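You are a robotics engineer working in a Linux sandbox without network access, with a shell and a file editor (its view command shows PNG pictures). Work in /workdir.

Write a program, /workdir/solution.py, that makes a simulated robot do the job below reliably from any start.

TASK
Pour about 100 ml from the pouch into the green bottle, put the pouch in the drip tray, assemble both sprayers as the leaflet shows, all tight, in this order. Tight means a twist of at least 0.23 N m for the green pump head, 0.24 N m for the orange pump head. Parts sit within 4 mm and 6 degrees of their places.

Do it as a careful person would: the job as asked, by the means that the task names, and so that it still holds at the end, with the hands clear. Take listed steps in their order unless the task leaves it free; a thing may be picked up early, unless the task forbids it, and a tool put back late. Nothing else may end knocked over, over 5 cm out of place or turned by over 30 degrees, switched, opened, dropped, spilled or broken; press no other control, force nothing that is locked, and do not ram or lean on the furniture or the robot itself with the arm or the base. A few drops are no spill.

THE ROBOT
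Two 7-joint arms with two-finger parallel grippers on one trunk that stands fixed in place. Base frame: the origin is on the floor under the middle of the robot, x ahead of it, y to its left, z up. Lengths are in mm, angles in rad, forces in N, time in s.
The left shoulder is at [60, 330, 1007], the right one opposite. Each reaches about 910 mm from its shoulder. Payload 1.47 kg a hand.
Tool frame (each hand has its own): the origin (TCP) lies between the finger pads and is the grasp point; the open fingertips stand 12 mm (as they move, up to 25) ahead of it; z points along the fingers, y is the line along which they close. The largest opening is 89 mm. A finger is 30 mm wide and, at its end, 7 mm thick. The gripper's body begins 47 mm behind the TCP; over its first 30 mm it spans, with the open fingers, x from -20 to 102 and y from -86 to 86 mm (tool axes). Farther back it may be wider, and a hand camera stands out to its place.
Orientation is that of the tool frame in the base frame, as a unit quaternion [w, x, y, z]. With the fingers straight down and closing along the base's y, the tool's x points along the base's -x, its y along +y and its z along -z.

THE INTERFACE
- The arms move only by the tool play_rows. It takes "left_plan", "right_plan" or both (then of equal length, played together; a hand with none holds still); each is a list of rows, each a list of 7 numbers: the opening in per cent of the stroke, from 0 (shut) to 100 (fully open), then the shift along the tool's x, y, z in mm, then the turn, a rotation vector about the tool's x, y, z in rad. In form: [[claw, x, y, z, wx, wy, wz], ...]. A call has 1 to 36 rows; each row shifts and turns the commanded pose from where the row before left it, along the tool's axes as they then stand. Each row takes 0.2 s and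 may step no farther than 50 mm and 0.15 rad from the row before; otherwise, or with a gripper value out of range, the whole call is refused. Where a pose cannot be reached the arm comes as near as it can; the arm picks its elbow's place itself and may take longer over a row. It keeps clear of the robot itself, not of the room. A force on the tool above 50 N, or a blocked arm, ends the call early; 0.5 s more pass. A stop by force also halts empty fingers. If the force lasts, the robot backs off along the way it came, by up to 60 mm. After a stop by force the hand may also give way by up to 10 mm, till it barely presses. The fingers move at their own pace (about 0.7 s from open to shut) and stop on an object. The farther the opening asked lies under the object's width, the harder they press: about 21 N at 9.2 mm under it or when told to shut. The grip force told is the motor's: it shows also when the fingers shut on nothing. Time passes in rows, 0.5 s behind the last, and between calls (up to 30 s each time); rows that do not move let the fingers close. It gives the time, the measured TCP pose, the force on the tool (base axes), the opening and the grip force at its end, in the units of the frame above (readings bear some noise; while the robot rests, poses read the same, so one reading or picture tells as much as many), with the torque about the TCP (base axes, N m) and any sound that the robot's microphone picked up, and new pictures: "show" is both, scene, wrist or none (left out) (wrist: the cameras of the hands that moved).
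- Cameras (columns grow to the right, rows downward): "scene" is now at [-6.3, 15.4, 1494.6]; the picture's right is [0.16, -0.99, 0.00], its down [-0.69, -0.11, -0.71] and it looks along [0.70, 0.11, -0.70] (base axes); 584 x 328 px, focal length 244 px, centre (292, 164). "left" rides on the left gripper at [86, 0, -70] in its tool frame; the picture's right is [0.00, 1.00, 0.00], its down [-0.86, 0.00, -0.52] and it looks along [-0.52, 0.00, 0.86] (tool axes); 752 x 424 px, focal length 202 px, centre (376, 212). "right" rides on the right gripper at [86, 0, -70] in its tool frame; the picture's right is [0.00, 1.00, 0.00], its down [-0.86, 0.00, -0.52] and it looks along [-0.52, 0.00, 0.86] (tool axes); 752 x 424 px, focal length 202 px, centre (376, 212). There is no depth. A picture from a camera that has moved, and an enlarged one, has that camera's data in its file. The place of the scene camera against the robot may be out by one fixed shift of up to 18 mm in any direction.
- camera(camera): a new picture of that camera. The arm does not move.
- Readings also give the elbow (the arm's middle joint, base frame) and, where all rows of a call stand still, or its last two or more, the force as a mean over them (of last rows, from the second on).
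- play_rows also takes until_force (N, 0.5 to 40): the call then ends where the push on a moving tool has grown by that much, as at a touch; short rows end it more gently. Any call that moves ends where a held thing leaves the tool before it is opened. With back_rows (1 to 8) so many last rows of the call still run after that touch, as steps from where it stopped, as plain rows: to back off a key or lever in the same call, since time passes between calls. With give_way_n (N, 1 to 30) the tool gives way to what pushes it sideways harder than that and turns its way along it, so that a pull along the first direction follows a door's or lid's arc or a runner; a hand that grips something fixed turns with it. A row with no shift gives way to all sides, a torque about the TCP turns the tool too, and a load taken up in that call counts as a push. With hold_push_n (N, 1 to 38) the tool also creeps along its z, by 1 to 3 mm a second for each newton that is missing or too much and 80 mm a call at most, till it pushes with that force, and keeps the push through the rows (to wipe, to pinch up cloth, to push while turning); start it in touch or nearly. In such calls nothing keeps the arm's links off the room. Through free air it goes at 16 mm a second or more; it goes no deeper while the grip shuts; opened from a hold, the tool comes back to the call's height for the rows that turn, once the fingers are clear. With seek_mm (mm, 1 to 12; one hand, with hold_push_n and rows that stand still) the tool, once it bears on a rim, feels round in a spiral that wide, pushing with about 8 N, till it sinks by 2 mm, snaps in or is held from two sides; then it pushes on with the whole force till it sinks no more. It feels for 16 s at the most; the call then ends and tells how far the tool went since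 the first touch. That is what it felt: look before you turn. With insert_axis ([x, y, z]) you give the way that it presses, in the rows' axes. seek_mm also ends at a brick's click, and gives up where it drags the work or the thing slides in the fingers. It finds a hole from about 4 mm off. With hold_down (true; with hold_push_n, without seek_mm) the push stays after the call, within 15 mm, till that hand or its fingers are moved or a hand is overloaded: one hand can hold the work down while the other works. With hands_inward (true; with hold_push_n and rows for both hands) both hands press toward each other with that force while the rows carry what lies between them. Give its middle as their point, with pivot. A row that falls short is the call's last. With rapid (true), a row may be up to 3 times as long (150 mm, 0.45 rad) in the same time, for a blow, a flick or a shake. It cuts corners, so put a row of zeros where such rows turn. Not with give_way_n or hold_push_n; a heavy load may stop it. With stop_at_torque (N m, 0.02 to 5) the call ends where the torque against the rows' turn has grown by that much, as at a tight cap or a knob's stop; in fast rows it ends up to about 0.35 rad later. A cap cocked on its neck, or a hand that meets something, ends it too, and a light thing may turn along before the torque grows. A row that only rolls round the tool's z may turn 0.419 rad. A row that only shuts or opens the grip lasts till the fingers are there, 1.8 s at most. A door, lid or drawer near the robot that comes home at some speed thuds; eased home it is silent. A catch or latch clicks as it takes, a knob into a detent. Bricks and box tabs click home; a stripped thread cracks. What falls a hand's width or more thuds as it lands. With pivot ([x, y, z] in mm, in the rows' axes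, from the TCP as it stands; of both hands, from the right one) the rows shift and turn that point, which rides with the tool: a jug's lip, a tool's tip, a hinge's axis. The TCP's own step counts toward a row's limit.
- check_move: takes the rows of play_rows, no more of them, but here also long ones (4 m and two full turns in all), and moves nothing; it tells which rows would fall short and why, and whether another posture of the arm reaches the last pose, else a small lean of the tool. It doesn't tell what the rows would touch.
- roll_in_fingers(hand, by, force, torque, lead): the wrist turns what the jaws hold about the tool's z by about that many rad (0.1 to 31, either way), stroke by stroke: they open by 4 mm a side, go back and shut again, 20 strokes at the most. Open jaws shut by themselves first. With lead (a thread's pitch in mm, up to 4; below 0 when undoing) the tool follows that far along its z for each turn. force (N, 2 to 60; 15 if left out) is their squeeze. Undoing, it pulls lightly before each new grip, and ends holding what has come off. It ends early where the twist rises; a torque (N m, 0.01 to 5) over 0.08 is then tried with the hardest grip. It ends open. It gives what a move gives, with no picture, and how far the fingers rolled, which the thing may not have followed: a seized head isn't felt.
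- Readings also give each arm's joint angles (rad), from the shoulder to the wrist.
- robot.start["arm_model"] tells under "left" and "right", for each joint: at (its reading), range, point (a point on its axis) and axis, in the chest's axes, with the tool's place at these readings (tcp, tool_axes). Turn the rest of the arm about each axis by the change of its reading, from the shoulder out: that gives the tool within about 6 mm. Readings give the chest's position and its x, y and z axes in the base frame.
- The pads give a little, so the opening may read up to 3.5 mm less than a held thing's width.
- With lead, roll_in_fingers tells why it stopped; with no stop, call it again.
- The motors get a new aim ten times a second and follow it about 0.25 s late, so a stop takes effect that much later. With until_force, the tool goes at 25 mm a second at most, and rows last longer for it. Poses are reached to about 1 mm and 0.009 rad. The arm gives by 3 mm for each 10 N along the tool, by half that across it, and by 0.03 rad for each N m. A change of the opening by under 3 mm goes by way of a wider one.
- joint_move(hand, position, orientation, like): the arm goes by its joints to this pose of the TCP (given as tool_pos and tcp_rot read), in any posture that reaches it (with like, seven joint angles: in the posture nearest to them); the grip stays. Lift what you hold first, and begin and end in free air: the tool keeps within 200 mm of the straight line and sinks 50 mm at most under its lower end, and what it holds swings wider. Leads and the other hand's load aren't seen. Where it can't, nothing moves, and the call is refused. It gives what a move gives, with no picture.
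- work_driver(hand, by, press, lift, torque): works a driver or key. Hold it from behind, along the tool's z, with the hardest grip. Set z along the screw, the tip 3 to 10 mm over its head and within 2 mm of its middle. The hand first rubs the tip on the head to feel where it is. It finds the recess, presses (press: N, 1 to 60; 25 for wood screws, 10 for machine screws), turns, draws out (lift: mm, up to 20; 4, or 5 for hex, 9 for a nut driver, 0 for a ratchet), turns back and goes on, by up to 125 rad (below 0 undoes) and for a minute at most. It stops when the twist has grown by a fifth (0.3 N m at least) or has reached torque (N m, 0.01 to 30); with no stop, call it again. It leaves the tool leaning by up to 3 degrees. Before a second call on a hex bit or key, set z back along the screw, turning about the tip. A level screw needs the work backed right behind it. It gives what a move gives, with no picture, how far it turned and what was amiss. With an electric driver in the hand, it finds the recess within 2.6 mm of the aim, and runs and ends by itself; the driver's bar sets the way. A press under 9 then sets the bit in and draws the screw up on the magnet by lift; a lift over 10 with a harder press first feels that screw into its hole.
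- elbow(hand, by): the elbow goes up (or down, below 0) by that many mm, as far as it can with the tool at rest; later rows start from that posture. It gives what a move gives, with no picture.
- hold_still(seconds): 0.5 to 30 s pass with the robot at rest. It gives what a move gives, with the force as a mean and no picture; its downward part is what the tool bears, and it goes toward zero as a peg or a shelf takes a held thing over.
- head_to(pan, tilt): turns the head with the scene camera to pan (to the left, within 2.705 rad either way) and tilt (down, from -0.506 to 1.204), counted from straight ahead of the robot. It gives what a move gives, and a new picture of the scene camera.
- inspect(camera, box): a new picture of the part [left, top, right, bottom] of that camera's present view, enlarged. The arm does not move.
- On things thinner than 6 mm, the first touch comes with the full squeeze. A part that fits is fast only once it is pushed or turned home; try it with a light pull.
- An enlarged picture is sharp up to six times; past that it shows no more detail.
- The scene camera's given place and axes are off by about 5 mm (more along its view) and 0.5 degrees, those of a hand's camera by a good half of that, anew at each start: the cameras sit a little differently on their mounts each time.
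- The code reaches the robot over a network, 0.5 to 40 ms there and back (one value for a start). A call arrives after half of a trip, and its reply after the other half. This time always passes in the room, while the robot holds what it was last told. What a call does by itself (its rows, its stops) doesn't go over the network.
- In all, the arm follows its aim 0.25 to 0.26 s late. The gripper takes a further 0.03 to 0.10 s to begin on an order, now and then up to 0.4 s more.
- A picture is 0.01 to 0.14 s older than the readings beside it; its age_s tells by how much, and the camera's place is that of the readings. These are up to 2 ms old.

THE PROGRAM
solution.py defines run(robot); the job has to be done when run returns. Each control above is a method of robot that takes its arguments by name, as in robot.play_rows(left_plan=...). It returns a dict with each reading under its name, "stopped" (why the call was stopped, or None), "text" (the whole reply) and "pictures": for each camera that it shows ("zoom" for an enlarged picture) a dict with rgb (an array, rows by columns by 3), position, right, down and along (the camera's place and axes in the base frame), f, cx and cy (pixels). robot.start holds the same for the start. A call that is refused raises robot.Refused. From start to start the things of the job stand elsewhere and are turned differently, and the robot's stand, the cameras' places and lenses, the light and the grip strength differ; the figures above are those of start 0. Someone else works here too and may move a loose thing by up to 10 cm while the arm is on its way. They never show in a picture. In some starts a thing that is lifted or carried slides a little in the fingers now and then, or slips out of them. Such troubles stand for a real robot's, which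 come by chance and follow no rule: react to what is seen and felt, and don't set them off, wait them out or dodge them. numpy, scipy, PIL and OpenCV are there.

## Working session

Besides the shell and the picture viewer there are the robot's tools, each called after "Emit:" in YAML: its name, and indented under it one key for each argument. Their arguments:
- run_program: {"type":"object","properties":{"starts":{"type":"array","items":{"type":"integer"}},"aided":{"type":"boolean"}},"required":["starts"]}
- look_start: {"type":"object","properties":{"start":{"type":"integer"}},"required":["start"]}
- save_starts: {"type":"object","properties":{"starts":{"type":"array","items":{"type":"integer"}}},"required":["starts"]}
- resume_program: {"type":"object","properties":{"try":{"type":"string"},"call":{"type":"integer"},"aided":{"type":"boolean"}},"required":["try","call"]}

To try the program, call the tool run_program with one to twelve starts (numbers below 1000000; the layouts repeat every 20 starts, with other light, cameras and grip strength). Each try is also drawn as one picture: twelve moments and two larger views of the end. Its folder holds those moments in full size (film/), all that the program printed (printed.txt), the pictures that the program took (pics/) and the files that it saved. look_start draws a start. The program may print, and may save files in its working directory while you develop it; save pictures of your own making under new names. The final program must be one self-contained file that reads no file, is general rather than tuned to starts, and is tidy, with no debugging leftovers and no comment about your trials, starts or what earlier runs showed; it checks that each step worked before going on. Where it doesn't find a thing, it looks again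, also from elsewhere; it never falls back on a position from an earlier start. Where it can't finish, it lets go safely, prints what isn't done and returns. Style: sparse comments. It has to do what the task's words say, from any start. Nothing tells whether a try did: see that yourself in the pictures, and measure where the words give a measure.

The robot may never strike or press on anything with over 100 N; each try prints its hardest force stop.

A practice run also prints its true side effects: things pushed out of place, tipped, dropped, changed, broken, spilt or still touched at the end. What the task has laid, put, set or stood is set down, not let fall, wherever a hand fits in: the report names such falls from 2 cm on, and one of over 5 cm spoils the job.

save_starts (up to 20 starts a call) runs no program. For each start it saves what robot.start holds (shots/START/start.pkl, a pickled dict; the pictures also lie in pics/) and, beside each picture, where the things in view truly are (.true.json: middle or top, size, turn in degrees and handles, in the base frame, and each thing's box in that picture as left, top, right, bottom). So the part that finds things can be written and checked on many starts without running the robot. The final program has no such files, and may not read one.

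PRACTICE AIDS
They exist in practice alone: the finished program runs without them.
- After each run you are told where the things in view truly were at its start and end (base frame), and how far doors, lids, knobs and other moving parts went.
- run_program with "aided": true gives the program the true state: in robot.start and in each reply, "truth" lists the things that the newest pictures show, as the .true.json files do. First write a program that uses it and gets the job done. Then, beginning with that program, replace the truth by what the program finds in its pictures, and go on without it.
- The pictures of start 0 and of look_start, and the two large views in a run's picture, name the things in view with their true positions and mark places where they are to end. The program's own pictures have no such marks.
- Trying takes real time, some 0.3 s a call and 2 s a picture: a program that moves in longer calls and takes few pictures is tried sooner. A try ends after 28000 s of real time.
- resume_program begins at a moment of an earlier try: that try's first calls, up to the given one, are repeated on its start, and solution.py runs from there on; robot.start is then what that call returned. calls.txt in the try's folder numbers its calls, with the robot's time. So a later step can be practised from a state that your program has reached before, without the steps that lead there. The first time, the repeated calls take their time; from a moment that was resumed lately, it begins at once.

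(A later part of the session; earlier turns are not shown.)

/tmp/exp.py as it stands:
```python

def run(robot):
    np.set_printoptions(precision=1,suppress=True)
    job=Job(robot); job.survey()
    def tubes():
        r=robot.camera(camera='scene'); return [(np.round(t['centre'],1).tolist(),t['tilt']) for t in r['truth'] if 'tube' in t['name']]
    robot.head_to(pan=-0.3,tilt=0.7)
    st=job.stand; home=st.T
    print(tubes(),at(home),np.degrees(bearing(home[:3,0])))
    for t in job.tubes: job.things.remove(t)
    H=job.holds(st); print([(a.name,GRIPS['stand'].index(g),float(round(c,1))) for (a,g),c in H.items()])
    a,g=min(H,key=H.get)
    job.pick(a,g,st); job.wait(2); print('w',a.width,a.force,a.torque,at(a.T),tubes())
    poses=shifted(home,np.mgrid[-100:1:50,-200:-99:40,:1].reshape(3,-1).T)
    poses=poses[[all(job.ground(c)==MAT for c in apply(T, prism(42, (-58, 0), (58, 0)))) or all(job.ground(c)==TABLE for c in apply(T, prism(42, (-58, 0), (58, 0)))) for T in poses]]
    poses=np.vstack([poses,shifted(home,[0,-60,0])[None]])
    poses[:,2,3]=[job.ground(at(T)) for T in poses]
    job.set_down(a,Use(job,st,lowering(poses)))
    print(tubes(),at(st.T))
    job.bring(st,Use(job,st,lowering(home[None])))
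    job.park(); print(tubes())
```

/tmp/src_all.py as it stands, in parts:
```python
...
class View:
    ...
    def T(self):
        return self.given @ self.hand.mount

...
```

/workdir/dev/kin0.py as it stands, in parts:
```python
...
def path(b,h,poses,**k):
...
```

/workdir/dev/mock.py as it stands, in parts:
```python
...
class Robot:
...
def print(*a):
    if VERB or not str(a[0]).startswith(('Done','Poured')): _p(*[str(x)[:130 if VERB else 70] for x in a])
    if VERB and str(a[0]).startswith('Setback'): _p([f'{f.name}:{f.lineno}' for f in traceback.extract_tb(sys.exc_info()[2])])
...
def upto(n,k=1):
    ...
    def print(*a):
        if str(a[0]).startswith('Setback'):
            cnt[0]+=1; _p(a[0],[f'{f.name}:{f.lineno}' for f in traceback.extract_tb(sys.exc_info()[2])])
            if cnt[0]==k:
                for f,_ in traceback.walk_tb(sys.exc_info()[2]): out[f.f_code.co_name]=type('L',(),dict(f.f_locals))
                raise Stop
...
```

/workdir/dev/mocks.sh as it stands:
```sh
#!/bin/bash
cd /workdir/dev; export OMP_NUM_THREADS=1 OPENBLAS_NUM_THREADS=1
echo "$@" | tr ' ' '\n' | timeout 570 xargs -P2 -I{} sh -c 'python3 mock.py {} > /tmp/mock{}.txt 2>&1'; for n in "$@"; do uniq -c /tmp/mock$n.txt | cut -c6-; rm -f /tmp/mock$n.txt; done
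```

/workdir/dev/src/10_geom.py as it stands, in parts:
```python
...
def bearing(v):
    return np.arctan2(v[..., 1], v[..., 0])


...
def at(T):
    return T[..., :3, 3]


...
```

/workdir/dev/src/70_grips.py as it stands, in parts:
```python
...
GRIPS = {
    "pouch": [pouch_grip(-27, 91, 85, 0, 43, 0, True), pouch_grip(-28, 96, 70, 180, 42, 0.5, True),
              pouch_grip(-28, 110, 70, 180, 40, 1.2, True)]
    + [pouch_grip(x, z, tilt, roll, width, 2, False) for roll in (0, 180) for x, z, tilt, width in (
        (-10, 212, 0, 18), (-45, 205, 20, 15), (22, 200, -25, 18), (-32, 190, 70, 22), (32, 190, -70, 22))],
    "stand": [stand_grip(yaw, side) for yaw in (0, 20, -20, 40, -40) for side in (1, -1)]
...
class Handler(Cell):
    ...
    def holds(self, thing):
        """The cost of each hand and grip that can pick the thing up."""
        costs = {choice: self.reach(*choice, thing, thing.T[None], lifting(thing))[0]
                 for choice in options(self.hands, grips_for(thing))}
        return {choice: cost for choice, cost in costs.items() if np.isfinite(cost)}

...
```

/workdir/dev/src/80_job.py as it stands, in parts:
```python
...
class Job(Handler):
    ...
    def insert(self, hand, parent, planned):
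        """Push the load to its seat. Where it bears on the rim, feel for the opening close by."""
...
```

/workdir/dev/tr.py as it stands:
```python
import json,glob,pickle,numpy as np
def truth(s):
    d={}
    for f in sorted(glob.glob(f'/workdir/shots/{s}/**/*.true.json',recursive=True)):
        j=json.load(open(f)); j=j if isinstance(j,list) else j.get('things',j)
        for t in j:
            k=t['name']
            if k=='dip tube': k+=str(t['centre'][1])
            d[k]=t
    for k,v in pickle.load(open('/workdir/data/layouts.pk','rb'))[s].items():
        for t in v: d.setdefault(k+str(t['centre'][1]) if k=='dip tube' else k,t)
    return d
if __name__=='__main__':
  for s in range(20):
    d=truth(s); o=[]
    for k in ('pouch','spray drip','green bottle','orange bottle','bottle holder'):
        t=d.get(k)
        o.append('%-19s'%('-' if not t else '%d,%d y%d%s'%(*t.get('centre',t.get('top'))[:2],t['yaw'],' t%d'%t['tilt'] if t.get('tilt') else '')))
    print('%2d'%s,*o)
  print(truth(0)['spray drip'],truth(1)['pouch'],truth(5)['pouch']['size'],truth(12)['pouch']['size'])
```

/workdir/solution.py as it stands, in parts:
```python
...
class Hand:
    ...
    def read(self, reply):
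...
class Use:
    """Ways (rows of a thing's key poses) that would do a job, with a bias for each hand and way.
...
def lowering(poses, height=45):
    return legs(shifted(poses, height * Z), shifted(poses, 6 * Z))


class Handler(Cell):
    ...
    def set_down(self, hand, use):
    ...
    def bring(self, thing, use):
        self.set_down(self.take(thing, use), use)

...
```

Emit:
run_program:
  starts: [55,59]
  aided: true

```text
start 55: the program crashed; ended at 248 s after 149 calls; force stops 0; side effects: spray stand is still touched; spray green tube is still touched; spray orange tube is still touched; picture: runs/056_start55/film.png
truly, at the start (base frame, mm): pouch middle [730.0, 452.0, 874.0], turned 88.0 degrees; green bottle middle [697.0, 182.0, 824.0], turned 94.0 degrees; spray drip top [850.0, 300.0, 753.0], turned -90.0 degrees; bottle holder middle [718.0, 75.0, 768.0], turned -9.0 degrees; dip tube middle [760.0, -244.0, 848.0], turned -90.0 degrees; orange bottle middle [672.0, -330.0, 824.0], turned -52.0 degrees; dip tube middle [760.0, -296.0, 848.0], turned -90.0 degrees; green pump head middle [674.0, -41.0, 775.0], turned -58.0 degrees; green trigger lever middle [558.0, 113.0, 747.0], turned 77.0 degrees; green nozzle middle [654.0, 331.0, 757.0], turned 167.0 degrees; green sprayer hood middle [661.0, 495.0, 756.0], turned 120.0 degrees; orange pump head middle [588.0, -386.0, 775.0], turned 93.0 degrees; orange trigger lever middle [591.0, -242.0, 756.0], turned -118.0 degrees; orange sprayer hood middle [663.0, -415.0, 760.0], turned 130.0 degrees
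truly, at the end (base frame, mm): pouch middle [730.0, 452.0, 874.0], turned 88.0 degrees; green bottle middle [697.0, 182.0, 824.0], turned 94.0 degrees; spray drip top [850.0, 300.0, 753.0], turned -90.0 degrees; bottle holder middle [718.0, 75.0, 768.0], turned -9.0 degrees; dip tube middle [760.0, -243.0, 891.0], turned -91.0 degrees; orange bottle middle [672.0, -330.0, 824.0], turned -52.0 degrees; dip tube middle [760.0, -298.0, 891.0], turned -90.0 degrees; green pump head middle [674.0, -41.0, 775.0], turned -58.0 degrees; green trigger lever middle [558.0, 113.0, 747.0], turned 77.0 degrees; green nozzle middle [654.0, 331.0, 757.0], turned 167.0 degrees; green sprayer hood middle [661.0, 495.0, 756.0], turned 120.0 degrees; orange pump head middle [588.0, -386.0, 775.0], turned 93.0 degrees; orange trigger lever middle [591.0, -242.0, 756.0], turned -118.0 degrees; orange nozzle middle [828.0, -245.0, 757.0], turned -122.0 degrees; orange sprayer hood middle [663.0, -415.0, 760.0], turned 130.0 degrees; tube stand middle [760.0, -271.0, 873.0], turned -90.0 degrees
[([760.0, -244.0, 848.0], 0), ([760.0, -296.0, 848.0], 0)] [ 759.7 -269.9  749. ] 90.03335168653304
[('right', 4, 1.1), ('right', 8, 1.2), ('right', 9, 1.5)]
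w 10.1 [-0.1  0.1 -1.6] [0.  0.1 0. ] [ 743.8 -262.1  951. ] [([760.0, -243.0, 891.0], 2), ([760.0, -298.0, 891.0], 1), ([760.0, -271.0, 873.0], 0)]
Traceback (most recent call last):
  File "solution.py", line 2280, in run
    job.set_down(a,Use(job,st,lowering(poses)))
    ~~~~~~~~~~~~^^^^^^^^^^^^^^^^^^^^^^^^^^^^^^^
  File "solution.py", line 1653, in set_down
    above, goal = self.offer(hand, use) if thing.kind in ("pouch", "bottle") else use.begin(hand)
                                                                                  ~~~~~~~~~^^^^^^
  File "solution.py", line 1535, in begin
    best = hand.begin(*self.task(hand, hand.grip, inv(hand.hold), False), least=0)
  File "solution.py", line 1007, in begin
    raise NoWay(f"the {self.name} arm has no room or reach")
<run_path>.NoWay: the right arm has no room or reach

start 59: the program crashed; ended at 140 s after 86 calls; force stops 0; side effects: spray stand is still touched; spray green tube is still touched; spray orange tube is still touched; picture: runs/056_start59/film.png
truly, at the start (base frame, mm): pouch middle [682.0, 233.0, 874.0], turned -62.0 degrees; green bottle middle [799.0, 1.0, 824.0], turned -5.0 degrees; bottle holder middle [690.0, 30.0, 768.0], turned -90.0 degrees; dip tube middle [710.0, -244.0, 848.0], turned -90.0 degrees; orange bottle middle [546.0, 3.0, 824.0], turned -154.0 degrees; dip tube middle [710.0, -296.0, 848.0], turned -90.0 degrees; green pump head middle [637.0, 491.0, 770.0], turned -46.0 degrees; green trigger lever middle [567.0, 133.0, 756.0], turned -75.0 degrees; green nozzle middle [497.0, 153.0, 748.0], turned -116.0 degrees; green sprayer hood middle [539.0, 391.0, 761.0], turned 128.0 degrees; orange pump head middle [557.0, -183.0, 775.0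], turned 82.0 degrees; orange trigger lever middle [499.0, -193.0, 747.0], turned 80.0 degrees; orange sprayer hood middle [523.0, -386.0, 761.0], turned 156.0 degrees
truly, at the end (base frame, mm): pouch middle [682.0, 233.0, 874.0], turned -62.0 degrees; green bottle middle [799.0, 1.0, 824.0], turned -5.0 degrees; bottle holder middle [690.0, 30.0, 768.0], turned -90.0 degrees; dip tube middle [711.0, -294.0, 892.0], turned -90.0 degrees; orange bottle middle [546.0, 3.0, 824.0], turned -154.0 degrees; dip tube middle [710.0, -347.0, 891.0], turned -90.0 degrees; green pump head middle [637.0, 491.0, 770.0], turned -46.0 degrees; green trigger lever middle [567.0, 133.0, 756.0], turned -75.0 degrees; green nozzle middle [497.0, 153.0, 748.0], turned -116.0 degrees; green sprayer hood middle [539.0, 391.0, 761.0], turned 128.0 degrees; orange pump head middle [557.0, -183.0, 775.0], turned 82.0 degrees; orange trigger lever middle [499.0, -193.0, 747.0], turned 80.0 degrees; orange nozzle middle [796.0, -272.0, 757.0], turned -175.0 degrees; orange sprayer hood middle [523.0, -386.0, 761.0], turned 156.0 degrees; tube stand middle [711.0, -321.0, 874.0], turned -90.0 degrees; sprayer board middle [690.0, 30.0, 744.0], turned -90.0 degrees
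[([710.0, -244.0, 848.0], 0), ([710.0, -296.0, 848.0], 0)] [ 710.9 -270.6  749. ] 90.17238555258263
[('left', 4, 4.0), ('left', 5, 3.5), ('right', 0, 2.4), ('right', 1, 2.3), ('right', 2, 1.4), ('right', 3, 1.4), ('right', 4, 1.2), ('right', 5, 1.3), ('right', 6, 1.5), ('right', 7, 1.4), ('right', 8, 1.4), ('right', 9, 1.7), ('right', 10, 6.3), ('right', 11, 6.4)]
w 9.8 [-0.3 -0.1 -1.6] [ 0.   0.1 -0. ] [ 694.7 -262.8  951.4] [([710.0, -243.0, 891.0], 1), ([709.0, -296.0, 891.0], 1), ([709.0, -270.0, 873.0], 0)]
Traceback (most recent call last):
  File "solution.py", line 2280, in run
    job.set_down(a,Use(job,st,lowering(poses)))
    ~~~~~~~~~~~~^^^^^^^^^^^^^^^^^^^^^^^^^^^^^^^
  File "solution.py", line 1653, in set_down
    above, goal = self.offer(hand, use) if thing.kind in ("pouch", "bottle") else use.begin(hand)
                                                                                  ~~~~~~~~~^^^^^^
  File "solution.py", line 1535, in begin
    best = hand.begin(*self.task(hand, hand.grip, inv(hand.hold), False), least=0)
  File "solution.py", line 1005, in begin
    self.travel(firsts[best])
    ~~~~~~~~~~~^^^^^^^^^^^^^^
  File "solution.py", line 1093, in travel
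    self.sweep(start, end)
    ~~~~~~~~~~^^^^^^^^^^^^
  File "solution.py", line 964, in sweep
    if self.jump(end):
       ~~~~~~~~~^^^^^
  File "solution.py", line 947, in jump
    raise Trouble(f"the {self.name} arm was stopped: {reply['stopped']}")
<run_path>.Trouble: the right arm was stopped: stopped (right hand): the held thing left the tool; the commanded pose is now the measured one
```

```bash
cd /workdir; cat dev/mq.sh; python3 - <<'E'
s=open('/tmp/exp.py').read()
s=s.replace("    job.set_down(a,Use(job,st,lowering(poses)))\n","""    def tr(f):
        for _ in range(4):
            try: return f()
            except Trouble as e: print(e,a.width,tubes())
    tr(lambda:job.set_down(a,Use(job,st,lowering(poses))))
""").replace("    job.bring(st,Use(job,st,lowering(home[None])))","    tr(lambda:job.bring(st,Use(job,st,lowering(home[None]))))")
open('/tmp/exp.py','w').write(s)
E
cat dev/src/*.py /tmp/exp.py > solution.py; head -20 dev/mock.py | cut -c1-160
```

```text
#!/bin/bash
TRIES=3 /workdir/dev/mocks.sh "$@" 2>&1 | sed -E 's/ (green|orange) / /g; s/>\[[^]]*\]//g; s/ pics.*cpu/ /' | cut -c1-170
import pickle,glob,time,sys,traceback,inspect as _i
sys.path.insert(0,'/workdir/dev')
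from tr import truth
src=''.join(open(f).read() for f in sorted(glob.glob('/workdir/dev/src/*.py')))
import os; src=src.replace('self.setbacks in range(6)','self.setbacks in range(%s)'%os.environ.get('TRIES',6)); open('/tmp/src_all.py','w').write(src)
exec(compile(src,'/tmp/src_all.py','exec'))
np.set_printoptions(precision=1,suppress=True,linewidth=200)
NAMES={'bottle':'bottle','head':'pump head','trigger':'trigger lever','nozzle':'nozzle','hood':'sprayer hood'}
MID={'bottle':[0,0,75],'head':[1,0,26],'trigger':[0,0,7],'nozzle':[0,0,8.4],'hood':[0,0,12.2],'holder':[0,0,19],'pouch':[0,0,125.4],'tube':[0,0,78],'tray':[0,0,
VERB='-v' in sys.argv
class Robot:
    class Refused(Exception): pass
    def __init__(s,n):
        s.start=pickle.load(open(f'/workdir/shots/{n%20}/start.pkl','rb')); s.n=n; s.calls=0; s.t=0; s.pics=0
        s.link={k:Linkage(s.start['arm_model'][k],s.start['chest position']) for k in('left','right')}
        s.q={k:np.array(s.start[k+'_joint angles'])*s.link[k].signs for k in s.link}; s.w={k:88.9 for k in s.link}; s.T={k:s.link[k].tool(s.q[k]) for k in s.lin
        s.start.update(s.reply())
    def reply(s):
        r=dict(text='',stopped=None); s.calls+=1
        for k in s.link:
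```

Emit:
run_program:
  starts: [59]
  aided: true

```text
start 59: the program ran to its end; ended at 304 s after 195 calls; force stops 0; side effects: none; picture: runs/057_start59/film.png
truly, at the start (base frame, mm): pouch middle [682.0, 233.0, 874.0], turned -62.0 degrees; green bottle middle [799.0, 1.0, 824.0], turned -5.0 degrees; bottle holder middle [690.0, 30.0, 768.0], turned -90.0 degrees; dip tube middle [710.0, -244.0, 848.0], turned -90.0 degrees; orange bottle middle [546.0, 3.0, 824.0], turned -154.0 degrees; dip tube middle [710.0, -296.0, 848.0], turned -90.0 degrees; green pump head middle [637.0, 491.0, 770.0], turned -46.0 degrees; green trigger lever middle [567.0, 133.0, 756.0], turned -75.0 degrees; green nozzle middle [497.0, 153.0, 748.0], turned -116.0 degrees; green sprayer hood middle [539.0, 391.0, 761.0], turned 128.0 degrees; orange pump head middle [557.0, -183.0, 775.0], turned 82.0 degrees; orange trigger lever middle [499.0, -193.0, 747.0], turned 80.0 degrees; orange sprayer hood middle [523.0, -386.0, 761.0], turned 156.0 degrees
truly, at the end (base frame, mm): pouch middle [682.0, 233.0, 874.0], turned -62.0 degrees; green bottle middle [799.0, 1.0, 824.0], turned -5.0 degrees; spray drip top [800.0, 300.0, 753.0], turned -90.0 degrees; bottle holder middle [690.0, 30.0, 768.0], turned -90.0 degrees; dip tube middle [719.0, -235.0, 848.0], turned -96.0 degrees; orange bottle middle [546.0, 3.0, 824.0], turned -154.0 degrees; dip tube middle [695.0, -282.0, 848.0], turned -126.0 degrees; green pump head middle [637.0, 491.0, 770.0], turned -46.0 degrees; green trigger lever middle [567.0, 133.0, 756.0], turned -75.0 degrees; green nozzle middle [497.0, 153.0, 748.0], turned -116.0 degrees; green sprayer hood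 middle [539.0, 391.0, 761.0], turned 128.0 degrees; orange pump head middle [557.0, -183.0, 775.0], turned 82.0 degrees; orange trigger lever middle [499.0, -193.0, 747.0], turned 80.0 degrees; orange nozzle middle [796.0, -272.0, 757.0], turned -175.0 degrees; orange sprayer hood middle [523.0, -386.0, 761.0], turned 156.0 degrees
[([710.0, -244.0, 848.0], 0), ([710.0, -296.0, 848.0], 0)] [ 710.2 -270.5  749. ] 90.16989923935697
[('left', 4, 4.0), ('left', 5, 3.5), ('right', 0, 2.4), ('right', 1, 2.3), ('right', 2, 1.4), ('right', 3, 1.4), ('right', 4, 1.2), ('right', 5, 1.3), ('right', 6, 1.5), ('right', 7, 1.4), ('right', 8, 1.4), ('right', 9, 1.7), ('right', 10, 6.3), ('right', 11, 6.4)]
w 10.1 [-0.1 -0.3 -1.6] [-0.   0.1 -0.1] [ 693.6 -262.3  951.4] [([709.0, -243.0, 891.0], 1), ([709.0, -296.0, 891.0], 1), ([709.0, -269.0, 873.0], 1)]
[([708.0, -304.0, 848.0], 0), ([709.0, -355.0, 848.0], 0), ([709.0, -329.0, 830.0], 0)] [ 710.2 -330.5  749. ]
the fingers missed the stand 26.8 [([714.0, -304.0, 849.0], 2), ([712.0, -355.0, 849.0], 2), ([712.0, -329.0, 831.0], 2)]
the fingers met something on their way to the stand 38.4 [([676.0, -274.0, 849.0], 2), ([673.0, -325.0, 849.0], 2), ([674.0, -298.0, 831.0], 2)]
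the fingers met something on their way to the stand 37.6 [([682.0, -269.0, 849.0], 2), ([675.0, -323.0, 849.0], 2), ([678.0, -296.0, 831.0], 2)]
[([719.0, -235.0, 848.0], 0), ([695.0, -282.0, 848.0], 0)]
```

```bash
cd /workdir; time dev/mq.sh 15 19 1 10 6 17 12 3
```

```text
 3 Setback: no hand can bring the stand to its place.
 1 Not done: fit the nozzle, fit the hood, leave the tube s
 1 == 15: calls 771 t 1405  39 Pl11 pouch Pl1 pouch head trigger holder head
 1 == 19: calls 994 t 1833  59 bottle Pl0 pouch bottle bottle holder trigger Sr10 stand nozzle Sr10 stand
 1    UNSOUND right ['go', 'withdraw', 'let_go', 'swivel'] [0.01, 0.39, 0.51, 1.5, -0.2, 1.3, -2.99]
 1 == 1: calls 990 t 1824  43 bottle Pl2 pouch bottle nozzle holder head
 1 == 10: calls 1125 t 2082  52 hood nozzle bottle Pl3 pouch Pl1 pouch head holder trigger head
 1 == 6: calls 959 t 1762  36 trigger Pl3 pouch Pl1 pouch hood holder trigger nozzle
 1 == 17: calls 1015 t 1859  51 Pl3 pouch Pl1 pouch bottle head holder trigger head head
 1 == 12: calls 1060 t 1985  54 hood bottle Pl3 pouch Pl1 pouch bottle holder trigger head head nozzle
 1 == 3: calls 971 t 1769  45 trigger Pl1 pouch head nozzle holder head trigger
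real	3m32.679s
user	6m20.205s
sys	0m6.061s
```

```bash
cd /workdir/dev; grep -n -A12 "def upto" mock.py; cat > /tmp/t15.py <<'E'
import sys; sys.path.insert(0,'/workdir/dev'); sys.argv=['x']
from mock import *
import mock
job=upto(15)
job=job[0] if isinstance(job,tuple) else job
st=job.stand
print(at(st.T),np.degrees(bearing(st.T[:3,0])), at(job.holder.T),np.degrees(bearing(job.holder.T[:3,0])))
for t in job.things: print(t, at(t.T))
H=job.holds(st); print([(a.name,GRIPS['stand'].index(g),float(round(c,1))) for (a,g),c in H.items()])
E
TRIES=1 python3 /tmp/t15.py 2>&1 | tail -22
```

```text
97:def upto(n,k=1):
98-    "run until the k-th setback; give the frames' locals"
99-    global print
100-    class Stop(BaseException): pass
101-    out={}; cnt=[0]
102-    def print(*a):
103-        if str(a[0]).startswith('Setback'):
104-            cnt[0]+=1; _p(a[0],[f'{f.name}:{f.lineno}' for f in traceback.extract_tb(sys.exc_info()[2])])
105-            if cnt[0]==k:
106-                for f,_ in traceback.walk_tb(sys.exc_info()[2]): out[f.f_code.co_name]=type('L',(),dict(f.f_locals))
107-                raise Stop
108-    r=Robot(n); r.moved=[]; blueness.n=0
109-    try: run(r)
Setback: no hand can bring the stand to its place. ['attempt:2230', 'snap_on:2181', 'present:2170', 'access:1607', 'make_way:1603', 'bring:1769', 'take:1766']
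[ 760. -270.  749.] -89.99999999999999 [620.   0. 749.] -89.99999999999999
mat [740.  30. 740.]
stand [ 760. -270.  749.]
tray [850. 300. 749.]
pouch [850. 300. 753.]
holder [620.   0. 749.]
green tube [620.  75. 766.]
orange tube [620. -75. 766.]
green bottle [620.  75. 757.]
orange bottle [620. -75. 757.]
green head [620.   75.  891.7]
orange head [620.  -75.  891.7]
green hood [626.9  72.1 925.2]
orange hood [ 663. -415.  749.]
green trigger [597.8  84.2 915. ]
orange trigger [616.9 -98.8 915. ]
green nozzle [588.3  88.1 936.1]
orange nozzle [ 828. -245.  749.]
[]
```

```bash
cd /workdir/dev; grep -n "stand" mock.py | cut -c1-260
```

```text
45:    a,b=(at(self.parts['tube',c].T) for c in COLOURS); self.stand.T=upright([*((a+b)/2)[:2],MAT],bearing(b-a)); b_=d['sprayer board']; self.mat.T=upright([*b_['centre'][:2],TABLE],rad(b_['yaw']+90))
73:    if who=='clasp' and sys._getframe(1).f_locals['thing'].kind in('pouch','stand'): k_=sys._getframe(1).f_locals['thing'].kind; self.cell.robot.moved.append(k_[0].upper()+self.name[0]+str(GRIPS[k_].index(self.grip)))
```

```bash
cd /workdir/dev; sed -i "45s/a,b=(at(self.parts\['tube',c\].T) for c in COLOURS)/a,b=sorted((at(self.parts['tube',c].T) for c in COLOURS),key=lambda p:p[1])/" mock.py; cd ..; time dev/mq.sh 15 19 35 39
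```

```text
 1 == 15: calls 968 t 1777  37 Pl11 pouch Pl1 pouch head trigger holder head Sr7 stand nozzle Sr3 stand
 1 == 19: calls 1000 t 1852  56 bottle Pl0 pouch bottle bottle holder trigger Sr3 stand nozzle Sr3 stand
 1 == 35: calls 971 t 1785  37 Pl11 pouch Pl1 pouch head trigger holder head Sr7 stand nozzle Sr3 stand
 1 == 39: calls 1027 t 1904  49 bottle Pl1 pouch bottle holder trigger Sr3 stand nozzle Sr3 stand
real	1m47.349s
user	2m58.366s
sys	0m2.724s
```

```bash
cd /workdir; cat dev/src/*.py > solution.py; python3 -m pyflakes solution.py 2>&1 | head; python3 -c "import runpy; runpy.run_path('solution.py')"; rm -rf /tmp/src_058; cp -r dev/src /tmp/src_058; grep -n "truth" solution.py; df -h /workdir | tail -1
```

```text
python3.13: No module named pyflakes
/dev/vda        252G  8.1G   74G  10% /
```

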